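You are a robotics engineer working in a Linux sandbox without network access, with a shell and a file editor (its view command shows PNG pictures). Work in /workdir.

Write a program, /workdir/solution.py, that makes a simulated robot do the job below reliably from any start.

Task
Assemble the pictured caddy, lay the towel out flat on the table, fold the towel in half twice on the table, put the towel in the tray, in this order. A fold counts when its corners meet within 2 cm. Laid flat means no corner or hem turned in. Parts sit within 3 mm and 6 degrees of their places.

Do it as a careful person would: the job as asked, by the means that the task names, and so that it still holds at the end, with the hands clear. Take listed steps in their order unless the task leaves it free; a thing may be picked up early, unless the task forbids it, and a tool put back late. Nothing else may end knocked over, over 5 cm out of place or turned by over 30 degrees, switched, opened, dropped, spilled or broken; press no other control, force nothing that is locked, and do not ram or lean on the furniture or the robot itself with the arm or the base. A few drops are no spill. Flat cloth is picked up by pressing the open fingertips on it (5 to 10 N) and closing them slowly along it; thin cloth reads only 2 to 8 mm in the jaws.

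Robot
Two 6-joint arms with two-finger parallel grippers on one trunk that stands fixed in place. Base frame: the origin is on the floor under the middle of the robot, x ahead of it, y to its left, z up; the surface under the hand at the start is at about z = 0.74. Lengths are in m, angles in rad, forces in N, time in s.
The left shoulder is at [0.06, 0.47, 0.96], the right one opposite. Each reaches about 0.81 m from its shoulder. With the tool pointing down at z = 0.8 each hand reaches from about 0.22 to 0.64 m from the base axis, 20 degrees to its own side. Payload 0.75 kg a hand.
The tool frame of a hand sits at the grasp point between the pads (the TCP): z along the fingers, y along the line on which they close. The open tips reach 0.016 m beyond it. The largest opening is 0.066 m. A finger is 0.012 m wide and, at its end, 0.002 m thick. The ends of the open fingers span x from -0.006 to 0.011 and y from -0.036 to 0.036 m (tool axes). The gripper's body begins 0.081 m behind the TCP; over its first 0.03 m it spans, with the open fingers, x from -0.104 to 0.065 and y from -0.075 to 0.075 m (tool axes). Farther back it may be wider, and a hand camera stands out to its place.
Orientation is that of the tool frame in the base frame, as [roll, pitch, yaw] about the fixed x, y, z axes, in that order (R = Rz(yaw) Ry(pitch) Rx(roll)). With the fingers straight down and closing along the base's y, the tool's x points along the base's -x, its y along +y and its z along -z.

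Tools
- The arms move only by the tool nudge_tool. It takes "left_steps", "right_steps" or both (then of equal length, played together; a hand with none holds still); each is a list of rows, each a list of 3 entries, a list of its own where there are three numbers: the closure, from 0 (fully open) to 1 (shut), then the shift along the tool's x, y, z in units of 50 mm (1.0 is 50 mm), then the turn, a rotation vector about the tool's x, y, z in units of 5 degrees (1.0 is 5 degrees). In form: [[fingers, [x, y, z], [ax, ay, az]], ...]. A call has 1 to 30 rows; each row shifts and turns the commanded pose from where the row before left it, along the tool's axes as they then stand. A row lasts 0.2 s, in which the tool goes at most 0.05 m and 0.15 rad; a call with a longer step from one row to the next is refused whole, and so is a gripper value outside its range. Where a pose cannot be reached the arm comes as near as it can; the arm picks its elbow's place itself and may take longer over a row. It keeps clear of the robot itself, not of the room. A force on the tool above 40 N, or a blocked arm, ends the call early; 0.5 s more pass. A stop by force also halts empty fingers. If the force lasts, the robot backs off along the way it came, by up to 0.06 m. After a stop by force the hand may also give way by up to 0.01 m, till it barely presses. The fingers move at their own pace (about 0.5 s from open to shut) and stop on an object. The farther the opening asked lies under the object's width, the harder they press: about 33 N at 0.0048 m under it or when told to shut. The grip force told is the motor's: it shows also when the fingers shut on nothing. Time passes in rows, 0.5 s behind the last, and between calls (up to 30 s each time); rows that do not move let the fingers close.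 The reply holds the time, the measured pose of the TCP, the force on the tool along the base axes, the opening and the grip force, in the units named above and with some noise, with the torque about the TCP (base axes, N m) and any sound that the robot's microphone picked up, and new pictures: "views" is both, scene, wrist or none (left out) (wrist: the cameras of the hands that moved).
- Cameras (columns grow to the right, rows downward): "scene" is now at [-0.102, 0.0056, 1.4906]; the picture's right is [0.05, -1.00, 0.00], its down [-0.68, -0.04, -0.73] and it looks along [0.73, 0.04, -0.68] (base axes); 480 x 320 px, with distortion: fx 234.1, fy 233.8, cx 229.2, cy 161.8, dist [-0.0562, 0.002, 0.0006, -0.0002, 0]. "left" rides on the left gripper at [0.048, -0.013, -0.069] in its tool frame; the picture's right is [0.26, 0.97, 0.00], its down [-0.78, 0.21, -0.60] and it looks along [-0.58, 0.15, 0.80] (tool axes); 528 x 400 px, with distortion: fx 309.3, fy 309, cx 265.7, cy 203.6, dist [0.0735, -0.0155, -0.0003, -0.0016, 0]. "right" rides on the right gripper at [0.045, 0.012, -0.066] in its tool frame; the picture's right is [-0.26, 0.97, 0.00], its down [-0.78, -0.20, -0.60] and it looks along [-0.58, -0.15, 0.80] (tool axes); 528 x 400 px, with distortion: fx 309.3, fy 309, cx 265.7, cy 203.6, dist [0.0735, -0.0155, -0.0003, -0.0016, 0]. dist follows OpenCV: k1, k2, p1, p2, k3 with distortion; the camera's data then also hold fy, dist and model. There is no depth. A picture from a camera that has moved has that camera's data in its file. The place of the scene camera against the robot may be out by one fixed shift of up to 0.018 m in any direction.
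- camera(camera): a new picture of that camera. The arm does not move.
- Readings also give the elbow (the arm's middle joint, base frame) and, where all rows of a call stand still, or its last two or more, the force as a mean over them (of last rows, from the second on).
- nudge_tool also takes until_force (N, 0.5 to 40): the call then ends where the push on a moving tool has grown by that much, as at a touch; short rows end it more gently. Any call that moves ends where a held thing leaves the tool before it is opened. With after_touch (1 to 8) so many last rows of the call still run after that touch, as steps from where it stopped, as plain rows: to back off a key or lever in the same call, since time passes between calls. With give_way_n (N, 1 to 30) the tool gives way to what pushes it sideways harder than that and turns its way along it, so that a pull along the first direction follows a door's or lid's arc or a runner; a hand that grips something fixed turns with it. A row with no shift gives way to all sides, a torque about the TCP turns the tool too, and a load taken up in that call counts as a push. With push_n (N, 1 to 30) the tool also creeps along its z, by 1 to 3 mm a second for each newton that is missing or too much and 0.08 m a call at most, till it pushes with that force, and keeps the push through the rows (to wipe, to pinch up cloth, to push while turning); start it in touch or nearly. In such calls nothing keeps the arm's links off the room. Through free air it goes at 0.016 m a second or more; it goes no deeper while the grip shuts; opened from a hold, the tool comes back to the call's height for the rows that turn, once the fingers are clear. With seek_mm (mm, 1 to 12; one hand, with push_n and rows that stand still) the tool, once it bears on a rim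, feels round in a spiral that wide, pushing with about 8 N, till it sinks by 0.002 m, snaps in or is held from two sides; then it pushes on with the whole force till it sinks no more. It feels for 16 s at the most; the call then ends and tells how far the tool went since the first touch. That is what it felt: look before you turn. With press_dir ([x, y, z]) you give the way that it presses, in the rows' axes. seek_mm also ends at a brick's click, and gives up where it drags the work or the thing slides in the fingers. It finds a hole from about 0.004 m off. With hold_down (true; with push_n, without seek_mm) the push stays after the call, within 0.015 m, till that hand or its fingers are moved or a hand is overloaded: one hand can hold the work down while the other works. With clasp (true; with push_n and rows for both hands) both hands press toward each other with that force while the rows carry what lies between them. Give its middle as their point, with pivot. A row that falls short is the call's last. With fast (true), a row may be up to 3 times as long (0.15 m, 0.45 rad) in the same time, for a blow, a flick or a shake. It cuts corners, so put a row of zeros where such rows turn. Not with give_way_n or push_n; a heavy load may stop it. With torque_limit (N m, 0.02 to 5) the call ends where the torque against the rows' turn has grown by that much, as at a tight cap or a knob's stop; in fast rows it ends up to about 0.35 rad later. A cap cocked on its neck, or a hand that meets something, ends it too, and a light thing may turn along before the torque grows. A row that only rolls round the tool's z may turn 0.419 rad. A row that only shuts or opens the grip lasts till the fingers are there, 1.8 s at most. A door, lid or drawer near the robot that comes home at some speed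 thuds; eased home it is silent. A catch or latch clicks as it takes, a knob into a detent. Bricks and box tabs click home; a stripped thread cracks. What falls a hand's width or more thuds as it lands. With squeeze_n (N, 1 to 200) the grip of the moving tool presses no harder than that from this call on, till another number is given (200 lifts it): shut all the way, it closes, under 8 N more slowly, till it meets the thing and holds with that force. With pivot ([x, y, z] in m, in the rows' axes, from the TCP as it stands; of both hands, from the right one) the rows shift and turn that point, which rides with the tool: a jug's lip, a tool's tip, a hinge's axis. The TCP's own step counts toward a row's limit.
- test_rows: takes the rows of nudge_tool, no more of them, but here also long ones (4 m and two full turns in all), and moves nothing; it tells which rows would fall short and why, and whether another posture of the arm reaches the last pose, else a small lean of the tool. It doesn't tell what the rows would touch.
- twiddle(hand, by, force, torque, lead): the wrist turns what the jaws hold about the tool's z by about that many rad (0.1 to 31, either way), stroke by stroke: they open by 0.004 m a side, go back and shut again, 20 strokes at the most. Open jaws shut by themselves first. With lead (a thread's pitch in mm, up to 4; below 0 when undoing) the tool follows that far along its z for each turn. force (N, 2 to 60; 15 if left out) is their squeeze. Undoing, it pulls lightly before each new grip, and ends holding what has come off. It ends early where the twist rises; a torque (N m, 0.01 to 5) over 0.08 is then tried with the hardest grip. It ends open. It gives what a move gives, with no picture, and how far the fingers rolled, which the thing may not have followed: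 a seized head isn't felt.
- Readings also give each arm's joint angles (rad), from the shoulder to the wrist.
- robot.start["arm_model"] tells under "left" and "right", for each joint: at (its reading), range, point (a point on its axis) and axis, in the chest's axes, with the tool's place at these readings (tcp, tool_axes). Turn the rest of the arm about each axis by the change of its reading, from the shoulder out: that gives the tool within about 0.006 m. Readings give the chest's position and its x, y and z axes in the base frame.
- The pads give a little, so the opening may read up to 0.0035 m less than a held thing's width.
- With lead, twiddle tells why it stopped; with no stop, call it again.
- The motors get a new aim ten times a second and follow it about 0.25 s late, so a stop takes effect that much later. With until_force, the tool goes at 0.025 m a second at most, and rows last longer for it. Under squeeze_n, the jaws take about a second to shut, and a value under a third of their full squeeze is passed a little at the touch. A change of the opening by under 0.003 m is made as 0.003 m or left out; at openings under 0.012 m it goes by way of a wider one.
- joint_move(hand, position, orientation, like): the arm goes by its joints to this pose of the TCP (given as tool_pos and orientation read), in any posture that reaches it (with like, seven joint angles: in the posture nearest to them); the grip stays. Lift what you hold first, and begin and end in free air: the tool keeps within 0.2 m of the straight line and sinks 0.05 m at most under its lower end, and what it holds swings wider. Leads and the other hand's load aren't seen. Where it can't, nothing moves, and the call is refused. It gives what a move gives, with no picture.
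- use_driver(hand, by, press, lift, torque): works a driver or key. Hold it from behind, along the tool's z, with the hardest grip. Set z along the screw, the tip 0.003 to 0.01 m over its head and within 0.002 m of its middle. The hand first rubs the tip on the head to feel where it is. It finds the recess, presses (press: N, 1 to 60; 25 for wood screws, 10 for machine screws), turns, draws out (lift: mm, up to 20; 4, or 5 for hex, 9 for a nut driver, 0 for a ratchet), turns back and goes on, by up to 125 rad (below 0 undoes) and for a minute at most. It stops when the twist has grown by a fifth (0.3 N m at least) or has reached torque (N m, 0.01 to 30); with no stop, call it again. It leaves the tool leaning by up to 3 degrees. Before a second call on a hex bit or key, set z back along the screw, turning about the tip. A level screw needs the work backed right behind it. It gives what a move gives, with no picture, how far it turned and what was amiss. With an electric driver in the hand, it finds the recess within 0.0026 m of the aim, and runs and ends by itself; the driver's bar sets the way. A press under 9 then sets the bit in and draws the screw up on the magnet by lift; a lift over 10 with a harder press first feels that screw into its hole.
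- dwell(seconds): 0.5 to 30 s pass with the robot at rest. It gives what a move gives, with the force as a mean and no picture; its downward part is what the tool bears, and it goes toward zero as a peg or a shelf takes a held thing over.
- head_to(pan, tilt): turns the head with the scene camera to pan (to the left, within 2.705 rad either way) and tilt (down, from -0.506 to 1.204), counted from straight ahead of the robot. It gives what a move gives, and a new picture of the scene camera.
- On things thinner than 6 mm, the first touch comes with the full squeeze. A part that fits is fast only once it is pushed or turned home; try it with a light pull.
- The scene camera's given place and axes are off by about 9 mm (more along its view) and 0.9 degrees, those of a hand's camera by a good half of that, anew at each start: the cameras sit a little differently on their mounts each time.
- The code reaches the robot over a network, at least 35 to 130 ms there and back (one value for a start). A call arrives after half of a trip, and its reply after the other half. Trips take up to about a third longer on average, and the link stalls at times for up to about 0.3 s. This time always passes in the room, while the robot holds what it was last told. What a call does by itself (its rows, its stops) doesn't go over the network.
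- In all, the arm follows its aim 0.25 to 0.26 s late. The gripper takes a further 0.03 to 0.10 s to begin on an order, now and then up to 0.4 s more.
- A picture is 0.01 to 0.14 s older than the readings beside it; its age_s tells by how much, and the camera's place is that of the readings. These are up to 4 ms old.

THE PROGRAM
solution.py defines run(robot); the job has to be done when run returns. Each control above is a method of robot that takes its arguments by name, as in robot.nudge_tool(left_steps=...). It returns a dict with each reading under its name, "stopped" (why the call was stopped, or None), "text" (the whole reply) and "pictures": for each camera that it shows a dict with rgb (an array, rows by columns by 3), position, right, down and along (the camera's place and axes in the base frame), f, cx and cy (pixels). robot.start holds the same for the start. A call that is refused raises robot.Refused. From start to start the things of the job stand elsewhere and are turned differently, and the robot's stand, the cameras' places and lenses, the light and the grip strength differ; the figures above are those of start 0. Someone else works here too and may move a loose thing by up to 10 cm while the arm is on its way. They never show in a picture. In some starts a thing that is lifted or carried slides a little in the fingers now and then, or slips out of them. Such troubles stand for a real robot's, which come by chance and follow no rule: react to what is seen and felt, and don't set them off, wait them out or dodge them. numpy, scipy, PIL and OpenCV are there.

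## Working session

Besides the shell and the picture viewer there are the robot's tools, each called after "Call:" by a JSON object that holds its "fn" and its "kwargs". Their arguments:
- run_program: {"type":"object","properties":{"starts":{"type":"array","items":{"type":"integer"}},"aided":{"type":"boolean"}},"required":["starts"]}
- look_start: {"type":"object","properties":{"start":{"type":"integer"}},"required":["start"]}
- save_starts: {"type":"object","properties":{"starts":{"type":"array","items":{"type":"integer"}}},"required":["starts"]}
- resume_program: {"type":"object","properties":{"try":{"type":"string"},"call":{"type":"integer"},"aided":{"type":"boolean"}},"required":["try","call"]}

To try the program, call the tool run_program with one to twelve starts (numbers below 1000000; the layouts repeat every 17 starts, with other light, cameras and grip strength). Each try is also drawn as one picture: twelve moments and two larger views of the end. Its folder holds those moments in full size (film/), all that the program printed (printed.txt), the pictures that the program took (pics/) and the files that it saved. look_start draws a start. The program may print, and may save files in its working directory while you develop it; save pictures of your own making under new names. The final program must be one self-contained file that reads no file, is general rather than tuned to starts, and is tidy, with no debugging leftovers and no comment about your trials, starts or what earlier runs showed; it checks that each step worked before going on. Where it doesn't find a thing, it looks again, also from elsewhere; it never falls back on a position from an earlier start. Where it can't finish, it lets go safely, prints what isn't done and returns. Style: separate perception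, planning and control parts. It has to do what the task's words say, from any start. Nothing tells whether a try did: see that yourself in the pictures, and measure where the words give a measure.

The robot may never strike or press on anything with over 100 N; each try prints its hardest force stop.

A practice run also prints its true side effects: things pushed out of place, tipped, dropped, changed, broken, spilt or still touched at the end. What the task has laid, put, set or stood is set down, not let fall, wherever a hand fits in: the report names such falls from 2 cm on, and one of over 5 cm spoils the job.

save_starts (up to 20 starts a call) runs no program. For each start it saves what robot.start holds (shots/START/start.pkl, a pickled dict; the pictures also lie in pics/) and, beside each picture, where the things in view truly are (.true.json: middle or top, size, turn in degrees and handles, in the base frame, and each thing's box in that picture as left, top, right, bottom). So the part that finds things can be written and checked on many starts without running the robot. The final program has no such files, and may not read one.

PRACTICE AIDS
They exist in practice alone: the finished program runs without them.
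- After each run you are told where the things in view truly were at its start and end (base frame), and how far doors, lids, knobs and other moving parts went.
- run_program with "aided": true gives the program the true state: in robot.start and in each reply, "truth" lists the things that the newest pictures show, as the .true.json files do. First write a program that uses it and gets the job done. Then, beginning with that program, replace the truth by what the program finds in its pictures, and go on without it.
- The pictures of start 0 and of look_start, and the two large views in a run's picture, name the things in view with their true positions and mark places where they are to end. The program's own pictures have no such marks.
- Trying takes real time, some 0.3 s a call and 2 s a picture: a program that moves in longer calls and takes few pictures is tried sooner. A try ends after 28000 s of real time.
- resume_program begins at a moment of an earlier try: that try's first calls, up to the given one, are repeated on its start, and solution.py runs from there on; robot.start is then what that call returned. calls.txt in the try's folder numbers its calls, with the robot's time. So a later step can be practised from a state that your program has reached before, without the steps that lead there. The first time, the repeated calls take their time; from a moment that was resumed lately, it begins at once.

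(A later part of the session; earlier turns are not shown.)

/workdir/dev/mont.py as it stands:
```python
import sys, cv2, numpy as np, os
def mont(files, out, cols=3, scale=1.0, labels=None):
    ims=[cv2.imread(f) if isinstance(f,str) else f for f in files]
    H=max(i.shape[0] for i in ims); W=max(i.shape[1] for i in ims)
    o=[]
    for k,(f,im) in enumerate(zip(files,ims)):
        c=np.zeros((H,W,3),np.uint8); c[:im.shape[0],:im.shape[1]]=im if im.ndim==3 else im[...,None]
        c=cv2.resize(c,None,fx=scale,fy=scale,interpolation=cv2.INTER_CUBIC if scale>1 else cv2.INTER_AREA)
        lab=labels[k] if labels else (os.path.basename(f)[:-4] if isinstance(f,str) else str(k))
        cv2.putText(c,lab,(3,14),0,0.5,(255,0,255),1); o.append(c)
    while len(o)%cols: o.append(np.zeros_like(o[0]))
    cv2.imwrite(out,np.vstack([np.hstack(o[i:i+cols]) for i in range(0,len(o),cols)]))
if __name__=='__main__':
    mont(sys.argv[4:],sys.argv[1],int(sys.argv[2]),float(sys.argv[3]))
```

Call:
{"fn": "run_program", "kwargs": {"starts": [17,18,19,20,21,22,23,24,25,26,27,28], "aided": true}}

```text
start 17: the program ran to its end; ended at 761 s after 281 calls; force stops 1, the hardest at 40 N; side effects: towel tray was pushed out of place; tea towel is still touched; picture: runs/048_start17/film.png
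truly, at the start (base frame, m): sink caddy middle [0.32, -0.446, 0.751], turned -92.0 degrees; soap grid middle [0.445, -0.432, 0.758], turned -84.0 degrees; brush cup middle [0.457, -0.567, 0.773], turned 96.0 degrees; olive soap middle [0.575, -0.41, 0.76], turned -93.0 degrees; pot brush middle [0.642, -0.639, 0.756], turned 52.0 degrees; towel middle [0.507, 0.237, 0.761], its own corners [[0.552, 0.225, 0.741], [0.433, 0.115, 0.752], [0.53, 0.194, 0.797], [0.531, 0.417, 0.741]], 25% lying open; table top [0.645, -0.41, 0.74], turned 90.0 degrees; towel tray top [0.474, -0.195, 0.744], turned -96.0 degrees; tray middle [0.474, -0.195, 0.754], turned -96.0 degrees; yellow soap board middle [0.496, -0.47, 0.744], turned -84.0 degrees
truly, at the end (base frame, m): sink caddy middle [0.32, -0.446, 0.751], turned -92.0 degrees; soap grid middle [0.445, -0.432, 0.758], turned -84.0 degrees; brush cup middle [0.457, -0.567, 0.773], turned 96.0 degrees; olive soap middle [0.575, -0.41, 0.76], turned -93.0 degrees; pot brush middle [0.642, -0.639, 0.756], turned 52.0 degrees; towel middle [0.619, 0.218, 0.767], its own corners [[0.599, 0.148, 0.755], [0.689, 0.249, 0.766], [0.582, 0.151, 0.755], [0.622, 0.233, 0.754]], 16% lying open; table top [0.645, -0.41, 0.74], turned 90.0 degrees; towel tray top [0.589, 0.393, 0.744], turned 25.0 degrees; tray middle [0.589, 0.393, 0.754], turned 25.0 degrees
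EXC RuntimeError('time limit')

start 18: the program ran to its end; ended at 710 s after 315 calls; force stops 0; side effects: tea towel is still touched; picture: runs/048_start18/film.png
truly, at the start (base frame, m): sink caddy middle [0.382, -0.482, 0.751], turned 73.0 degrees; soap grid middle [0.548, -0.432, 0.758], turned -6.0 degrees; brush cup middle [0.506, -0.5, 0.773], turned -93.0 degrees; olive soap middle [0.642, -0.377, 0.76], turned 99.0 degrees; pot brush middle [0.578, -0.516, 0.79], turned 177.0 degrees; towel middle [0.515, 0.301, 0.762], its own corners [[0.542, 0.238, 0.745], [0.424, 0.237, 0.741], [0.56, 0.283, 0.781], [0.676, 0.394, 0.741]], 25% lying open; table top [0.695, -0.36, 0.74], turned 90.0 degrees; towel tray top [0.542, -0.145, 0.744], turned -77.0 degrees; tray middle [0.542, -0.145, 0.754], turned -77.0 degrees
truly, at the end (base frame, m): sink caddy middle [0.382, -0.482, 0.751], turned 73.0 degrees; soap grid middle [0.548, -0.432, 0.758], turned -6.0 degrees; brush cup middle [0.506, -0.5, 0.773], turned -93.0 degrees; olive soap middle [0.642, -0.377, 0.76], turned 99.0 degrees; pot brush middle [0.578, -0.516, 0.79], turned 177.0 degrees; towel middle [0.483, 0.268, 0.743], its own corners [[0.501, 0.508, 0.744], [0.342, 0.492, 0.759], [0.356, 0.026, 0.747], [0.538, 0.047, 0.752]], 73% lying open; table top [0.695, -0.36, 0.74], turned 90.0 degrees; towel tray top [0.542, -0.145, 0.744], turned -77.0 degrees
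EXC RuntimeError('time limit')

start 19: the program ran to its end; ended at 282 s after 109 calls; force stops 0; side effects: none; picture: runs/048_start19/film.png
truly, at the start (base frame, m): sink caddy middle [0.326, -0.555, 0.751], turned 109.0 degrees; soap grid middle [0.404, -0.396, 0.754], turned 16.0 degrees; brush cup middle [0.578, -0.541, 0.773], turned -121.0 degrees; olive soap middle [0.581, -0.392, 0.76], turned -74.0 degrees; pot brush middle [0.642, -0.472, 0.776], turned -90.0 degrees; towel middle [0.514, 0.254, 0.763], its own corners [[0.561, 0.185, 0.749], [0.472, 0.135, 0.742], [0.566, 0.244, 0.769], [0.57, 0.442, 0.741]], 24% lying open; table top [0.645, -0.41, 0.74], turned 90.0 degrees; towel tray top [0.425, -0.188, 0.744], turned -90.0 degrees; tray middle [0.425, -0.188, 0.754], turned -90.0 degrees; yellow soap board middle [0.505, -0.465, 0.744], turned -90.0 degrees; caddy leaflet middle [0.794, -0.309, 0.873], turned -102.0 degrees
truly, at the end (base frame, m): sink caddy middle [0.326, -0.555, 0.751], turned 109.0 degrees; soap grid middle [0.404, -0.396, 0.754], turned 16.0 degrees; brush cup middle [0.578, -0.541, 0.773], turned -121.0 degrees; olive soap middle [0.581, -0.392, 0.76], turned -74.0 degrees; pot brush middle [0.642, -0.472, 0.776], turned -90.0 degrees; towel middle [0.431, 0.205, 0.741], its own corners [[0.582, -0.042, 0.742], [0.252, -0.021, 0.741], [0.274, 0.448, 0.744], [0.607, 0.424, 0.741]], 99% lying open; table top [0.645, -0.41, 0.74], turned 90.0 degrees; towel tray top [0.425, -0.188, 0.744], turned -90.0 degrees
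EXC Failure('a place on the towel is out of reach')

start 20: the program ran to its end; ended at 540 s after 211 calls; force stops 0; side effects: tea towel is still touched; picture: runs/048_start20/film.png
truly, at the start (base frame, m): sink caddy middle [0.319, -0.424, 0.751], turned -62.0 degrees; soap grid middle [0.44, -0.306, 0.758], turned 89.0 degrees; brush cup middle [0.454, -0.474, 0.77], turned -71.0 degrees; olive soap middle [0.566, -0.333, 0.76], turned -179.0 degrees; pot brush middle [0.552, -0.405, 0.79], turned 113.0 degrees; towel middle [0.513, 0.357, 0.765], its own corners [[0.578, 0.318, 0.742], [0.455, 0.25, 0.769], [0.497, 0.309, 0.809], [0.583, 0.545, 0.741]], 24% lying open; table top [0.645, -0.31, 0.74], turned 90.0 degrees; towel tray top [0.469, -0.088, 0.744], turned -106.0 degrees; tray middle [0.469, -0.088, 0.754], turned -106.0 degrees; yellow soap board middle [0.505, -0.365, 0.744], turned -90.0 degrees
truly, at the end (base frame, m): sink caddy middle [0.319, -0.424, 0.751], turned -62.0 degrees; soap grid middle [0.44, -0.306, 0.758], turned 89.0 degrees; olive soap middle [0.566, -0.333, 0.76], turned -179.0 degrees; pot brush middle [0.552, -0.405, 0.79], turned 113.0 degrees; towel middle [0.302, 0.187, 0.788], its own corners [[0.228, 0.106, 0.949], [0.23, 0.101, 0.938], [0.495, 0.114, 0.741], [0.491, 0.119, 0.743]], 31% lying open; table top [0.645, -0.31, 0.74], turned 90.0 degrees; tray middle [0.469, -0.088, 0.754], turned -106.0 degrees
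EXC Failure('an edge of the towel is hidden')

start 21: the program ran to its end; ended at 555 s after 233 calls; force stops 0; side effects: none; picture: runs/048_start21/film.png
truly, at the start (base frame, m): sink caddy middle [0.333, -0.362, 0.751], turned 102.0 degrees; soap grid middle [0.458, -0.322, 0.758], turned -90.0 degrees; brush cup middle [0.45, -0.456, 0.773], turned -23.0 degrees; olive soap middle [0.586, -0.308, 0.76], turned -123.0 degrees; pot brush middle [0.528, -0.546, 0.756], turned -11.0 degrees; towel middle [0.501, 0.384, 0.759], its own corners [[0.552, 0.311, 0.741], [0.409, 0.309, 0.741], [0.432, 0.451, 0.741], [0.635, 0.516, 0.741]], 30% lying open; table top [0.645, -0.31, 0.74], turned 90.0 degrees; towel tray top [0.431, -0.082, 0.744], turned -83.0 degrees; tray middle [0.431, -0.082, 0.754], turned -83.0 degrees; yellow soap board middle [0.505, -0.365, 0.744], turned -90.0 degrees; caddy leaflet middle [0.753, -0.188, 0.873], turned -85.0 degrees
truly, at the end (base frame, m): sink caddy middle [0.333, -0.362, 0.751], turned 102.0 degrees; soap grid middle [0.458, -0.322, 0.758], turned -90.0 degrees; brush cup middle [0.45, -0.456, 0.773], turned -23.0 degrees; olive soap middle [0.586, -0.308, 0.76], turned -123.0 degrees; towel middle [0.501, 0.191, 0.742], its own corners [[0.28, 0.076, 0.741], [0.291, 0.084, 0.752], [0.743, 0.147, 0.754], [0.741, 0.145, 0.741]], 52% lying open; table top [0.645, -0.31, 0.74], turned 90.0 degrees; tray middle [0.431, -0.082, 0.754], turned -83.0 degrees; yellow soap board middle [0.505, -0.365, 0.744], turned -90.0 degrees
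EXC Failure('a place on the towel is out of reach')

start 22: the program ran to its end; ended at 155 s after 95 calls; force stops 0; side effects: none; picture: runs/048_start22/film.png
truly, at the start (base frame, m): sink caddy middle [0.362, -0.569, 0.751], turned -94.0 degrees; soap grid middle [0.485, -0.484, 0.758], turned 105.0 degrees; brush cup middle [0.55, -0.6, 0.773], turned 82.0 degrees; olive soap middle [0.629, -0.461, 0.76], turned -120.0 degrees; pot brush middle [0.632, -0.548, 0.79], turned 50.0 degrees; towel middle [0.499, 0.232, 0.764], its own corners [[0.541, 0.146, 0.744], [0.433, 0.125, 0.773], [0.521, 0.174, 0.797], [0.569, 0.411, 0.741]], 23% lying open; table top [0.695, -0.46, 0.74], turned 90.0 degrees; towel tray top [0.54, -0.256, 0.744], turned -100.0 degrees; tray middle [0.54, -0.256, 0.754], turned -100.0 degrees
truly, at the end (base frame, m): sink caddy middle [0.362, -0.569, 0.751], turned -94.0 degrees; soap grid middle [0.485, -0.484, 0.758], turned 105.0 degrees; brush cup middle [0.55, -0.6, 0.773], turned 82.0 degrees; olive soap middle [0.629, -0.461, 0.76], turned -120.0 degrees; pot brush middle [0.632, -0.548, 0.79], turned 50.0 degrees; towel middle [0.688, 0.12, 0.76], its own corners [[0.636, 0.055, 0.741], [0.696, 0.043, 0.741], [0.713, 0.135, 0.743], [0.61, 0.055, 0.762]], 19% lying open; table top [0.695, -0.46, 0.74], turned 90.0 degrees; towel tray top [0.54, -0.256, 0.744], turned -100.0 degrees
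EXC Failure('the towel could not be laid flat')

start 23: the program ran to its end; ended at 341 s after 137 calls; force stops 0; side effects: none; picture: runs/048_start23/film.png
truly, at the start (base frame, m): sink caddy middle [0.317, -0.466, 0.751], turned -81.0 degrees; soap grid middle [0.451, -0.403, 0.758], turned 10.0 degrees; brush cup middle [0.429, -0.564, 0.773], turned -163.0 degrees; olive soap middle [0.596, -0.431, 0.76], turned -149.0 degrees; pot brush middle [0.595, -0.518, 0.79], turned -54.0 degrees; towel middle [0.482, 0.268, 0.76], its own corners [[0.519, 0.209, 0.76], [0.406, 0.174, 0.741], [0.479, 0.34, 0.772], [0.621, 0.394, 0.741]], 26% lying open; table top [0.645, -0.41, 0.74], turned 90.0 degrees; towel tray top [0.472, -0.21, 0.744], turned -91.0 degrees; yellow soap board middle [0.513, -0.478, 0.744], turned -92.0 degrees; tray middle [0.472, -0.21, 0.754], turned -91.0 degrees; caddy leaflet middle [0.818, -0.29, 0.873], turned -87.0 degrees
truly, at the end (base frame, m): sink caddy middle [0.317, -0.466, 0.751], turned -81.0 degrees; soap grid middle [0.451, -0.403, 0.758], turned 10.0 degrees; brush cup middle [0.429, -0.564, 0.773], turned -163.0 degrees; olive soap middle [0.596, -0.431, 0.76], turned -149.0 degrees; pot brush middle [0.595, -0.518, 0.79], turned -54.0 degrees; towel middle [0.504, 0.198, 0.742], its own corners [[0.291, 0.074, 0.741], [0.293, 0.078, 0.747], [0.741, 0.148, 0.751], [0.747, 0.165, 0.741]], 51% lying open; table top [0.645, -0.41, 0.74], turned 90.0 degrees; towel tray top [0.472, -0.21, 0.744], turned -91.0 degrees
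EXC Failure('a place on the towel is out of reach')

start 24: the program ran to its end; ended at 808 s after 295 calls; force stops 0; side effects: tea towel is still touched; picture: runs/048_start24/film.png
truly, at the start (base frame, m): sink caddy middle [0.379, -0.559, 0.751], turned -87.0 degrees; soap grid middle [0.501, -0.402, 0.758], turned -77.0 degrees; brush cup middle [0.481, -0.574, 0.77], turned -91.0 degrees; olive soap middle [0.652, -0.455, 0.759], turned -107.0 degrees; pot brush middle [0.503, -0.492, 0.79], turned -51.0 degrees; towel middle [0.525, 0.265, 0.759], its own corners [[0.573, 0.225, 0.742], [0.458, 0.17, 0.741], [0.546, 0.24, 0.786], [0.646, 0.442, 0.741]], 28% lying open; table top [0.695, -0.41, 0.74], turned 90.0 degrees; towel tray top [0.518, -0.202, 0.744], turned -93.0 degrees; tray middle [0.518, -0.202, 0.754], turned -93.0 degrees; yellow soap board middle [0.555, -0.465, 0.744], turned -90.0 degrees
truly, at the end (base frame, m): sink caddy middle [0.379, -0.559, 0.751], turned -87.0 degrees; soap grid middle [0.501, -0.402, 0.758], turned -77.0 degrees; brush cup middle [0.481, -0.574, 0.77], turned -91.0 degrees; olive soap middle [0.652, -0.455, 0.759], turned -107.0 degrees; pot brush middle [0.503, -0.492, 0.79], turned -51.0 degrees; towel middle [0.582, 0.099, 0.864], its own corners [[0.388, 0.123, 0.741], [0.46, 0.061, 0.742], [0.658, 0.184, 1.075], [0.669, 0.111, 0.876]], 27% lying open; table top [0.695, -0.41, 0.74], turned 90.0 degrees; towel tray top [0.518, -0.202, 0.744], turned -93.0 degrees; tray middle [0.518, -0.202, 0.754], turned -93.0 degrees
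EXC RuntimeError('time limit')

start 25: the program ran to its end; ended at 626 s after 243 calls; force stops 1, the hardest at 40 N; side effects: tea towel is still touched; picture: runs/048_start25/film.png
truly, at the start (base frame, m): sink caddy middle [0.325, -0.493, 0.751], turned -61.0 degrees; soap grid middle [0.505, -0.4, 0.758], turned -91.0 degrees; brush cup middle [0.461, -0.481, 0.773], turned -91.0 degrees; olive soap middle [0.598, -0.413, 0.76], turned -176.0 degrees; pot brush middle [0.555, -0.483, 0.79], turned -91.0 degrees; towel middle [0.501, 0.326, 0.759], its own corners [[0.527, 0.235, 0.741], [0.399, 0.288, 0.774], [0.463, 0.361, 0.747], [0.683, 0.432, 0.741]], 28% lying open; table top [0.645, -0.36, 0.74], turned 90.0 degrees; towel tray top [0.476, -0.14, 0.744], turned -80.0 degrees; tray middle [0.476, -0.14, 0.754], turned -80.0 degrees; yellow soap board middle [0.509, -0.424, 0.744], turned -91.0 degrees
truly, at the end (base frame, m): sink caddy middle [0.325, -0.493, 0.751], turned -61.0 degrees; soap grid middle [0.505, -0.4, 0.758], turned -91.0 degrees; brush cup middle [0.461, -0.481, 0.773], turned -91.0 degrees; olive soap middle [0.598, -0.413, 0.76], turned -176.0 degrees; pot brush middle [0.555, -0.483, 0.79], turned -91.0 degrees; towel middle [0.394, 0.221, 0.946], its own corners [[0.445, 0.357, 1.145], [0.446, 0.37, 0.866], [0.305, 0.012, 1.015], [0.409, 0.149, 0.778]], 25% lying open; table top [0.645, -0.36, 0.74], turned 90.0 degrees; towel tray top [0.476, -0.14, 0.744], turned -80.0 degrees; tray middle [0.476, -0.14, 0.754], turned -80.0 degrees
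EXC RuntimeError('time limit')

start 26: the program ran to its end; ended at 387 s after 159 calls; force stops 1, the hardest at 47 N; side effects: tea towel is still touched; picture: runs/048_start26/film.png
truly, at the start (base frame, m): sink caddy middle [0.329, -0.448, 0.751], turned -96.0 degrees; soap grid middle [0.435, -0.399, 0.758], turned -9.0 degrees; brush cup middle [0.477, -0.5, 0.773], turned -177.0 degrees; olive soap middle [0.592, -0.353, 0.76], turned 151.0 degrees; pot brush middle [0.684, -0.427, 0.756], turned 66.0 degrees; towel middle [0.465, 0.296, 0.76], its own corners [[0.483, 0.225, 0.741], [0.348, 0.272, 0.744], [0.39, 0.323, 0.762], [0.62, 0.427, 0.741]], 27% lying open; table top [0.645, -0.36, 0.74], turned 90.0 degrees; towel tray top [0.454, -0.139, 0.744], turned -78.0 degrees; tray middle [0.454, -0.139, 0.754], turned -78.0 degrees
truly, at the end (base frame, m): sink caddy middle [0.329, -0.448, 0.751], turned -96.0 degrees; soap grid middle [0.435, -0.399, 0.758], turned -9.0 degrees; olive soap middle [0.592, -0.353, 0.76], turned 151.0 degrees; pot brush middle [0.684, -0.427, 0.756], turned 66.0 degrees; towel middle [0.38, 0.161, 0.755], its own corners [[0.408, 0.079, 0.832], [0.407, 0.074, 0.822], [0.529, 0.09, 0.741], [0.523, 0.089, 0.743]], 30% lying open; table top [0.645, -0.36, 0.74], turned 90.0 degrees; towel tray top [0.454, -0.139, 0.744], turned -78.0 degrees; tray middle [0.454, -0.139, 0.754], turned -78.0 degrees
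EXC Failure('a place on the towel is out of reach')

start 27: the program ran to its end; ended at 450 s after 186 calls; force stops 0; side effects: none; picture: runs/048_start27/film.png
truly, at the start (base frame, m): sink caddy middle [0.361, -0.5, 0.751], turned -94.0 degrees; soap grid middle [0.534, -0.375, 0.758], turned -95.0 degrees; brush cup middle [0.525, -0.475, 0.773], turned -95.0 degrees; olive soap middle [0.652, -0.403, 0.76], turned -71.0 degrees; pot brush middle [0.596, -0.495, 0.79], turned 159.0 degrees; towel middle [0.462, 0.333, 0.762], its own corners [[0.503, 0.273, 0.765], [0.394, 0.239, 0.741], [0.53, 0.329, 0.795], [0.546, 0.431, 0.744]], 23% lying open; table top [0.695, -0.36, 0.74], turned 90.0 degrees; towel tray top [0.532, -0.178, 0.744], turned -91.0 degrees; tray middle [0.532, -0.178, 0.754], turned -91.0 degrees
truly, at the end (base frame, m): sink caddy middle [0.361, -0.5, 0.751], turned -94.0 degrees; soap grid middle [0.534, -0.375, 0.758], turned -95.0 degrees; brush cup middle [0.525, -0.475, 0.773], turned -95.0 degrees; pot brush middle [0.596, -0.495, 0.79], turned 159.0 degrees; towel middle [0.548, 0.157, 0.743], its own corners [[0.336, 0.037, 0.741], [0.341, 0.02, 0.745], [0.787, 0.104, 0.741], [0.795, 0.157, 0.741]], 50% lying open; tray middle [0.532, -0.178, 0.754], turned -91.0 degrees; yellow soap board middle [0.577, -0.421, 0.744], turned -95.0 degrees
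EXC Failure('a place on the towel is out of reach')

start 28: the program ran to its end; ended at 676 s after 280 calls; force stops 0; side effects: none; picture: runs/048_start28/film.png
truly, at the start (base frame, m): sink caddy middle [0.33, -0.482, 0.751], turned -113.0 degrees; soap grid middle [0.493, -0.434, 0.758], turned 21.0 degrees; brush cup middle [0.445, -0.548, 0.773], turned 9.0 degrees; olive soap middle [0.601, -0.382, 0.759], turned -8.0 degrees; pot brush middle [0.686, -0.56, 0.756], turned -93.0 degrees; towel middle [0.452, 0.231, 0.76], its own corners [[0.522, 0.176, 0.754], [0.42, 0.11, 0.744], [0.375, 0.26, 0.76], [0.525, 0.378, 0.741]], 25% lying open; table top [0.645, -0.41, 0.74], turned 90.0 degrees; towel tray top [0.458, -0.19, 0.744], turned -88.0 degrees; yellow soap board middle [0.505, -0.465, 0.744], turned -90.0 degrees; tray middle [0.458, -0.19, 0.754], turned -88.0 degrees; caddy leaflet middle [0.805, -0.294, 0.873], turned -84.0 degrees
truly, at the end (base frame, m): sink caddy middle [0.33, -0.482, 0.751], turned -113.0 degrees; soap grid middle [0.493, -0.434, 0.758], turned 21.0 degrees; brush cup middle [0.445, -0.548, 0.773], turned 9.0 degrees; olive soap middle [0.601, -0.382, 0.759], turned -8.0 degrees; pot brush middle [0.686, -0.56, 0.756], turned -93.0 degrees; towel middle [0.417, 0.25, 0.761], its own corners [[0.342, 0.275, 0.741], [0.33, 0.213, 0.759], [0.547, 0.258, 0.741], [0.527, 0.2, 0.762]], 23% lying open; table top [0.645, -0.41, 0.74], turned 90.0 degrees; towel tray top [0.458, -0.19, 0.744], turned -88.0 degrees
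EXC RuntimeError('time limit')
```

```bash
cd /workdir; cat dev/n.sh; dev/n.sh 048 'RETRY|MOVE|FLAT|HALF|TURNED|QUARTER|PACKET|TRAY|Error|Failure:|stop|wall' 150 | cut -c1-170 | uniq | head -220
```

```text
#!/bin/bash
# n.sh RUN [grep pattern]: compact notes
for d in /workdir/runs/$1*; do echo "== $(basename $d)"; grep -v -E '^(Traceback|  File|    |$)' $d/notes.txt | grep -E "${2:-.}" | sed -e 's/0\././g; s/, /,/g; s/corners//; s/  */ /g' | cut -c1-${3:-170}; done
== 048_start17
 stop # 70 stopped in row 5 (right hand): the held thing left the tool; the comma
 stop # 79 stopped in row 4 (right hand): the held thing left the tool; the comma
RETRY # 83 a tip of the towel could not be pinched up <- lay_flat take_long_hem take_tip
RETRY # 116 the towel did not open along its diagonal <- lay_flat take_long_hem upper_peak
MOVE turn 420
RETRY # 217 a tip of the towel could not be pinched up <- lay_flat take_long_hem take_tip
 stop # 240 stopped in row 3 (left hand): the force on the tool passed its limit a
RETRY # 240 a move ended early: stopped in row 3 (left hand): the force on the tool passed its limit at 40 N (the readings are from after the stop); t
RETRY # 267 the towel is not where it was seen <- lay_flat take_diagonal take_tip tip_toward
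RuntimeError: time limit
wall 2501 cpu 22
== 048_start18
MOVE turn 389
MOVE turn 414
 stop # 127 stopped in row 3 (right hand): the held thing left the tool; the comma
MOVE turn 415
 stop # 147 stopped in row 3 (left hand): the held thing left the tool; the comman
MOVE turn 391
MOVE turn 406
 stop # 222 stopped in row 2 (right hand): the held thing left the tool; the comma
MOVE turn 409
MOVE turn 431
 stop # 267 stopped in row 3 (left hand): the held thing left the tool; the comman
MOVE fling 431
MOVE turn 431
 stop # 310 stopped in row 3 (left hand): the held thing left the tool; the comman
RuntimeError: time limit
wall 2500 cpu 22
== 048_start19
MOVE turn 420
 stop # 76 stopped in row 3 (left hand): the held thing left the tool; the comman
MOVE turn 429
MOVE fling 431
FLAT # 107 t 276 01,23 [331,334] max 579 .99
<run_path>.Failure: a place on the towel is out of reach
wall 1050 cpu 12
== 048_start20
MOVE turn 420
MOVE fling 431
MOVE turn 431
MOVE fling 431
FLAT # 156 t 405 01,23 [329,292] max 562 .94
 stop # 162 stopped in row 2 (left hand): the held thing left the tool; the comman
HALF # 183 t 461 01,23 [11,9] max 470 .52
TURNED # 197 t 514 01,23 [8,7] max 466 .5
<run_path>.Failure: an edge of the towel is hidden
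wall 1823 cpu 33
== 048_start21
MOVE turn 420
 stop # 78 stopped in row 4 (left hand): the held thing left the tool; the comman
 stop # 93 stopped in row 4 (left hand): the held thing left the tool; the comman
 stop # 106 stopped in row 5 (left hand): the held thing left the tool; the comman
RETRY # 113 a move ended early: it fell short <- lay_flat take_side smooth_out smooth_out carry play
 stop # 125 stopped in row 5 (left hand): the held thing left the tool; the comman
RETRY # 134 a move ended early: it fell short <- lay_flat take_side smooth_out smooth_out carry play
 stop # 147 stopped in row 5 (right hand): the held thing left the tool; the comma
MOVE fling 431
FLAT # 193 t 448 01,23 [335,329] max 577 .99
HALF # 218 t 499 01,23 [17,16] max 472 .52
TURNED # 232 t 549 01,23 [17,13] max 469 .52
<run_path>.Failure: a place on the towel is out of reach
wall 2052 cpu 28
== 048_start22
RETRY # 46 a place on the towel is out of reach <- lay_flat take_diagonal take_tip tip_pinch edge_pinch pinch_pose
RETRY # 51 no posture from which to look <- lay_flat free_corner survey survey_postures
RETRY # 53 no posture from which to look <- lay_flat free_corner survey survey_postures
RETRY # 55 no posture from which to look <- lay_flat free_corner survey survey_postures
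RETRY # 57 no posture from which to look <- lay_flat free_corner survey survey_postures
RETRY # 59 no posture from which to look <- lay_flat free_corner survey survey_postures
RETRY # 61 no posture from which to look <- lay_flat free_corner survey survey_postures
RETRY # 63 no posture from which to look <- lay_flat free_corner survey survey_postures
RETRY # 65 no posture from which to look <- lay_flat free_corner survey survey_postures
RETRY # 67 no posture from which to look <- lay_flat free_corner survey survey_postures
RETRY # 69 no posture from which to look <- lay_flat free_corner survey survey_postures
RETRY # 71 no posture from which to look <- lay_flat free_corner survey survey_postures
RETRY # 73 no posture from which to look <- lay_flat free_corner survey survey_postures
RETRY # 75 no posture from which to look <- lay_flat free_corner survey survey_postures
RETRY # 77 no posture from which to look <- lay_flat free_corner survey survey_postures
RETRY # 79 no posture from which to look <- lay_flat free_corner survey survey_postures
RETRY # 81 no posture from which to look <- lay_flat free_corner survey survey_postures
RETRY # 83 no posture from which to look <- lay_flat free_corner survey survey_postures
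RETRY # 85 no posture from which to look <- lay_flat free_corner survey survey_postures
RETRY # 87 no posture from which to look <- lay_flat free_corner survey survey_postures
RETRY # 89 no posture from which to look <- lay_flat free_corner survey survey_postures
RETRY # 91 no posture from which to look <- lay_flat free_corner survey survey_postures
RETRY # 93 no posture from which to look <- lay_flat free_corner survey survey_postures
RETRY # 95 no posture from which to look <- lay_flat free_corner survey survey_postures
<run_path>.Failure: the towel could not be laid flat
wall 519 cpu 14
== 048_start23
MOVE turn 420
MOVE fling 431
FLAT # 96 t 252 01,23 [334,328] max 569 .99
 stop # 103 stopped in row 2 (left hand): the held thing left the tool; the comman
HALF # 123 t 302 01,23 [7,14] max 471 .51
TURNED # 137 t 340 01,23 [7,21] max 465 .51
<run_path>.Failure: a place on the towel is out of reach
wall 1143 cpu 14
== 048_start24
MOVE turn 420
RETRY # 74 the towel is not where it was seen <- lay_flat take_side corner tip_toward
MOVE fling 431
MOVE turn 431
RETRY # 107 the towel is not where it was seen <- lay_flat take_side corner tip_toward
RETRY # 110 the towel is not where it was seen <- lay_flat take_side corner tip_toward
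MOVE turn 420
RETRY # 165 the towel is not where it was seen <- lay_flat take_side corner tip_toward
RETRY # 168 the towel is not where it was seen <- lay_flat take_side corner tip_toward
RETRY # 171 the towel is not where it was seen <- lay_flat take_side corner tip_toward
RETRY # 174 the towel is not where it was seen <- lay_flat take_side corner tip_toward
RETRY # 177 the towel is not where it was seen <- lay_flat take_side corner tip_toward
RETRY # 180 the towel is not where it was seen <- lay_flat take_side corner tip_toward
RETRY # 183 the towel is not where it was seen <- lay_flat take_side corner tip_toward
 stop # 207 stopped in row 3 (right hand): the held thing left the tool; the comma
MOVE turn 405
RETRY # 249 the towel is not where it was seen <- lay_flat take_side corner tip_toward
RETRY # 252 the towel is not where it was seen <- lay_flat take_side corner tip_toward
RETRY # 255 the towel is not where it was seen <- lay_flat take_side corner tip_toward
 stop # 271 stopped in row 4 (left hand): the held thing left the tool; the comman
RETRY # 271 a move ended early: stopped in row 4 (left hand): the held thing left the tool; the commanded pose is now the measured one <- lay_flat tak
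RETRY # 276 a place on the towel is out of reach <- lay_flat take_side grasp edge_pinch pinch_pose
RETRY # 277 a place on the towel is out of reach <- lay_flat take_side grasp edge_pinch pinch_pose
RETRY # 278 a place on the towel is out of reach <- lay_flat take_side grasp edge_pinch pinch_pose
RuntimeError: time limit
wall 2500 cpu 27
== 048_start25
MOVE turn 411
RETRY # 129 the towel did not open along its diagonal <- lay_flat take_long_hem upper_peak
 stop # 185 stopped in row 4 (right hand): the force on the tool passed its limit 
MOVE turn 414
RuntimeError: time limit
wall 2509 cpu 18
== 048_start26
 stop # 67 stopped in row 4 (left hand): the held thing left the tool; the comman
MOVE turn 420
 stop # 89 stopped in row 2 (left hand): the force on the tool passed its limit a
MOVE fling 431
FLAT # 106 t 265 01,23 [333,325] max 573 .98
HALF # 129 t 314 01,23 [4,6] max 473 .49
TURNED # 142 t 358 01,23 [5,6] max 451 .5
<run_path>.Failure: a place on the towel is out of reach
wall 1312 cpu 23
== 048_start27
 stop # 39 stopped in row 4 (left hand): the held thing left the tool; the comman
 stop # 47 stopped in row 3 (left hand): the held thing left the tool; the comman
 stop # 56 stopped in row 5 (left hand): the held thing left the tool; the comman
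RETRY # 60 a tip of the towel could not be pinched up <- lay_flat take_diagonal take_tip
MOVE turn 420
 stop # 118 stopped in row 4 (right hand): the held thing left the tool; the comma
MOVE fling 431
FLAT # 147 t 342 01,23 [273,326] max 570 .94
HALF # 171 t 395 01,23 [19,15] max 470 .5
TURNED # 184 t 440 01,23 [18,54] max 474 .5
<run_path>.Failure: a place on the towel is out of reach
wall 1496 cpu 26
== 048_start28
MOVE turn 420
MOVE turn 431
MOVE turn 420
RETRY # 213 a tip of the towel could not be pinched up <- lay_flat take_diagonal take_tip
 stop # 259 stopped in row 5 (right hand): the held thing left the tool; the comma
 stop # 269 stopped in row 5 (right hand): the held thing left the tool; the comma
RETRY # 273 a tip of the towel could not be pinched up <- lay_flat take_long_hem take_tip
RuntimeError: time limit
wall 2501 cpu 21
```

```bash
cd /workdir && for n in 19 20 21 23 26 27; do echo == $n; grep -E '^  File' runs/048_start$n/notes.txt | sed -e 's/.*in //' | tr '\n' ' '; echo; tail -n 30 runs/048_start$n/notes.txt | grep -E 'sheet|pinch #' | tail -n 3 | cut -c1-200; done; cat dev/t52.py dev/d.py
```

```text
== 19
run run fold take_side grasp edge_pinch pinch_pose 
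  sheet [473, 330, 473, 337] yaw -2 flaw 8 blunt [4, 2, 5, 5] ang [99, 92, 97, 105] area 1.01
    F.fold(sheet,1); sheet=Sheet(F.survey()); spread('HALF')
    corners = self.take_side(sheet.outline, sheet.corners[:2], layers, OUTWARD if layers == 1 else RIGHTWARD)
== 20
run run fold draw_in edge 
  pinch # 207 l 2 at [276, 249] ax 171 lean 6 w 0.0022 c 0 [15, -145, 10] []
  pinch # 208 r 2 at [290, 120] ax -171 lean 32 w 0.003 c 1 [0, -21, 4] [[2, -17, 13]]
    F.fold(sheet,2); sheet=Sheet(F.survey()); spread('QUARTER')
== 21
run run fold take_side grasp edge_pinch pinch_pose 
  sheet [170, 471, 166, 474] yaw 8 flaw 4 blunt [5, 4, 5, 6] ang [92, 92, 90, 87] area 0.51
    F.fold(sheet,2); sheet=Sheet(F.survey()); spread('QUARTER')
    corners = self.take_side(sheet.outline, sheet.corners[:2], layers, OUTWARD if layers == 1 else RIGHTWARD)
== 23
run run fold take_side grasp edge_pinch pinch_pose 
  sheet [170, 470, 168, 477] yaw 11 flaw 14 blunt [3, 4, 6, 9] ang [91, 97, 91, 66] area 0.51
    F.fold(sheet,2); sheet=Sheet(F.survey()); spread('QUARTER')
    corners = self.take_side(sheet.outline, sheet.corners[:2], layers, OUTWARD if layers == 1 else RIGHTWARD)
== 26
run run fold carry_both pinch_pose 
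  pinch # 152 l 2 at [278, 222] ax 164 lean 6 w 0.0027 c 0 [28, -143, 7] []
  pinch # 153 r 2 at [303, 92] ax -170 lean 32 w 0.0024 c 0 [0, -17, 10] [[3, -20, 2]]
    F.fold(sheet,2); sheet=Sheet(F.survey()); spread('QUARTER')
== 27
run run fold take_side grasp edge_pinch pinch_pose 
  sheet [171, 443, 181, 466] yaw 10 flaw 25 blunt [6, 3, 5, 9] ang [93, 102, 95, 59] area 0.51
    F.fold(sheet,2); sheet=Sheet(F.survey()); spread('QUARTER')
    corners = self.take_side(sheet.outline, sheet.corners[:2], layers, OUTWARD if layers == 1 else RIGHTWARD)
# t52.py RUN[,RUN..] pattern [scale] [cols]: scene pictures at the notes that match a pattern, with the true corners
from d import *
import re,glob
ims=[]; sc=float(sys.argv[3]) if len(sys.argv)>3 else 1
for run in [d.split('/')[-1] for r in sys.argv[1].split(',') for d in sorted(glob.glob(f'/workdir/runs/{r}' if '_' in r else f'/workdir/runs/{r}_*'))]:
    L=readlog(run)
    for line in open(f'/workdir/runs/{run}/notes.txt'):
        m=re.search(r'# (\d+)',line)
        if not m or not re.search(sys.argv[2],line): continue
        i=next(i for i in range(int(m[1]),-1,-1) if 'scene' in L[i][2].get('pictures',{})); p=L[i][2]['pictures']['scene']
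        x0,y0=20,70; im=cv2.resize(np.ascontiguousarray(p['rgb'][y0:y0+170,x0:x0+260,::-1]),None,fx=sc,fy=sc,interpolation=cv2.INTER_CUBIC)
        t=[t for t in L[i][2].get('truth',[]) if t['name']=='towel']
        for k,c in enumerate(t[0]['own_corners'] if t else []):
            d=np.array(c)-p['position']; u=np.array([d@p['right'],d@p['down']])/(d@p['along']); u*=1-.056*u@u
            cv2.putText(im,str(k),tuple(((u*p['f']+[p['cx']-x0,p['cy']-y0])*sc+[-3,4]).astype(int)),0,.35,(255,0,0))
        cv2.putText(im,f'{run.split("start")[1]} #{i} {line.split()[0][:6]}',(2,11),0,.4,(0,255,255)); ims.append(im)
tile(ims,int(sys.argv[4]) if len(sys.argv)>4 else 6)
from lib import *
import pickle,glob,json,time,os,sys
from mont import mont
np.set_printoptions(precision=3,suppress=True,linewidth=200)
def readlog(run):
    p=glob.glob(f'/workdir/runs/{run}*/log.pkl') if not os.path.isdir(f'/workdir/runs/{run}') else [f'/workdir/runs/{run}/log.pkl']
    f=open(p[0],'rb'); L=[]
    while True:
        try: L.append(pickle.load(f))
        except Exception: break
    return L[0] if isinstance(L[0],list) else L
class Rb: pass
def load(run):
    L=readlog(run); r=Rb(); r.start=L[0][2]; num=(run if 'start' in run else glob.glob(f'/workdir/runs/{run}*')[0]).split('start')[-1]; k0=f'/workdir/dev/cache/start_{num}.pkl'
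    if r.start['t']>0: r.start=pickle.load(open(k0 if os.path.exists(k0) else f'/workdir/shots/{num}/start.pkl','rb'))
    rig=Rig(r); w=rig.w=Workplace(rig)
    if os.path.exists(f'/workdir/dev/cache/h{num}.pkl') and int(run[:3])>19:
        vals,poses,w.toMine,rig.camera.seat,rig.camera.wood=pickle.load(open(f'/workdir/dev/cache/h{num}.pkl','rb'))
    else: vals,poses,w.toMine=pickle.load(open(f'/workdir/dev/cache/{num}.pkl','rb'))
    for u,v in zip(rig.left.model.unknowns+rig.right.model.unknowns+[rig.camera.mount],vals): u.value[:]=v
    w.tray,w.near_edge,w.left_edge=[Body(s,p) for s,p in zip((TRAY,TABLE_EDGE,TABLE_EDGE),poses)]
    V={'scene':[],'left':[],'right':[]}; T={}
    for i,(n,k,rep) in enumerate(L):
        rig.reading.update(rep); T={**T,**{t['name']:t for t in rep.get('truth',[])}}
        for c,p in rep.get('pictures',{}).items():
            v=View(rig.camera,p) if c=='scene' else getattr(rig,c).view(p); v.call=i; v.truth=T; V[c].append(v)
    return rig,V,T
def bgr(v,sc=1,mask=False):
    im=np.ascontiguousarray(v.rgb[...,::-1]).copy()
    if mask: im[~v.clear]=im[~v.clear]//2+np.uint8([70,0,0])
    return cv2.resize(im,None,fx=sc,fy=sc,interpolation=cv2.INTER_CUBIC)
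def dots(im,uv,col=(0,0,255),sc=1,r=1.):
    for u in uv:
        if abs(u).max()<3000: cv2.circle(im,tuple(np.round(((u+.5)*sc-.5)*16).astype(int)),int(r*16),col,-1,cv2.LINE_AA,4)
    return im
def show(v,matches,sc=1,mask=True):
    im=bgr(v,sc,mask)
    for e in matches:
        if e.view is v and len(e.points):
            ok=(abs(e.residuals())<1.3)&(e.weights>0); uv=v.camera.project(apply(e.relative(),e.points))
            dots(im,uv[ok],(0,200,0),sc); dots(im,uv[~ok],(0,0,255),sc)
    return im
def tpose(t,off=0):
    return pose(rot_z(np.radians(t['yaw'])+off),point(t['centre'],t['foot_top_z'][0]))
def crop(v,P,half,sc):
    u=v.project(np.array(P,float)); M=np.float32([[sc,0,(half-u[0]+.5)*sc-.5],[0,sc,(half-u[1]+.5)*sc-.5]])
    return cv2.warpAffine(bgr(v),M,(int(2*half*sc),)*2,flags=cv2.INTER_CUBIC),lambda uv:uv@M[:,:2].T+M[:,2]
def bestviews(views,P,n,r=.03):
    sc=[]
    for v in views:
        uv=v.project(np.array(P)+circle(r,0)); sc.append(lookup(v.clear,uv).mean()**4/length(v.eye()-P))
    return [views[i] for i in np.argsort(sc)[::-1][:n]]
class Replay:
    class Refused(Exception): pass
    def __init__(s,run): s.L=readlog(run); s.start=s.L[0][2]; s.i=0; s.n=0; s.truth={t['name']:t for r in s.L for t in r[2].get('truth',[])}
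    def __getattr__(s,n):
        def f(**k):
            s.i+=1
            assert s.L[s.i][0]==n,(s.i,n,s.L[s.i][0])
            while n=='nudge_tool' and 'views' in k and not s.L[s.i][2].get('pictures'): s.i+=1
            return s.L[s.i][2]
        return f

def topview(views,chart,z=.742):
    return np.uint8(np.dstack([chart.merge(views,[v.smooth[...,c] for v in views],z)[0] for c in (2,1,0)]))
def flip(im): return np.ascontiguousarray(im[::-1,::-1])
def drawtips(o,views,sc=1,truth=None,tips=None):
    im=cv2.resize(topview(views,o.chart),None,fx=sc,fy=sc); c=o.chart.cells
    dots(im,c(o.contour[o.sure])[::3],(0,255,0),sc,.6); dots(im,c(o.contour[~o.sure])[::3],(255,0,0),sc,.6)
    for t in (o.tips() if tips is None else tips): dots(im,c([t.inside(d) for d in (0,.004,.008,.012)]),(0,0,0),sc,1.5)
    if truth is not None: dots(im,c(truth),(255,0,255),sc,2)
    return flip(im)
def tile(ims,cols,name='a'):
    H=max(i.shape[0] for i in ims); W=max(i.shape[1] for i in ims); ims=[np.pad(i,((0,H-i.shape[0]+2),(0,W-i.shape[1]+2),(0,0))) for i in ims]
    ims+=[0*ims[0]]*(-len(ims)%cols); cv2.imwrite(f'/workdir/view/{name}.png',np.vstack([np.hstack(ims[i:i+cols]) for i in range(0,len(ims),cols)]))
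```

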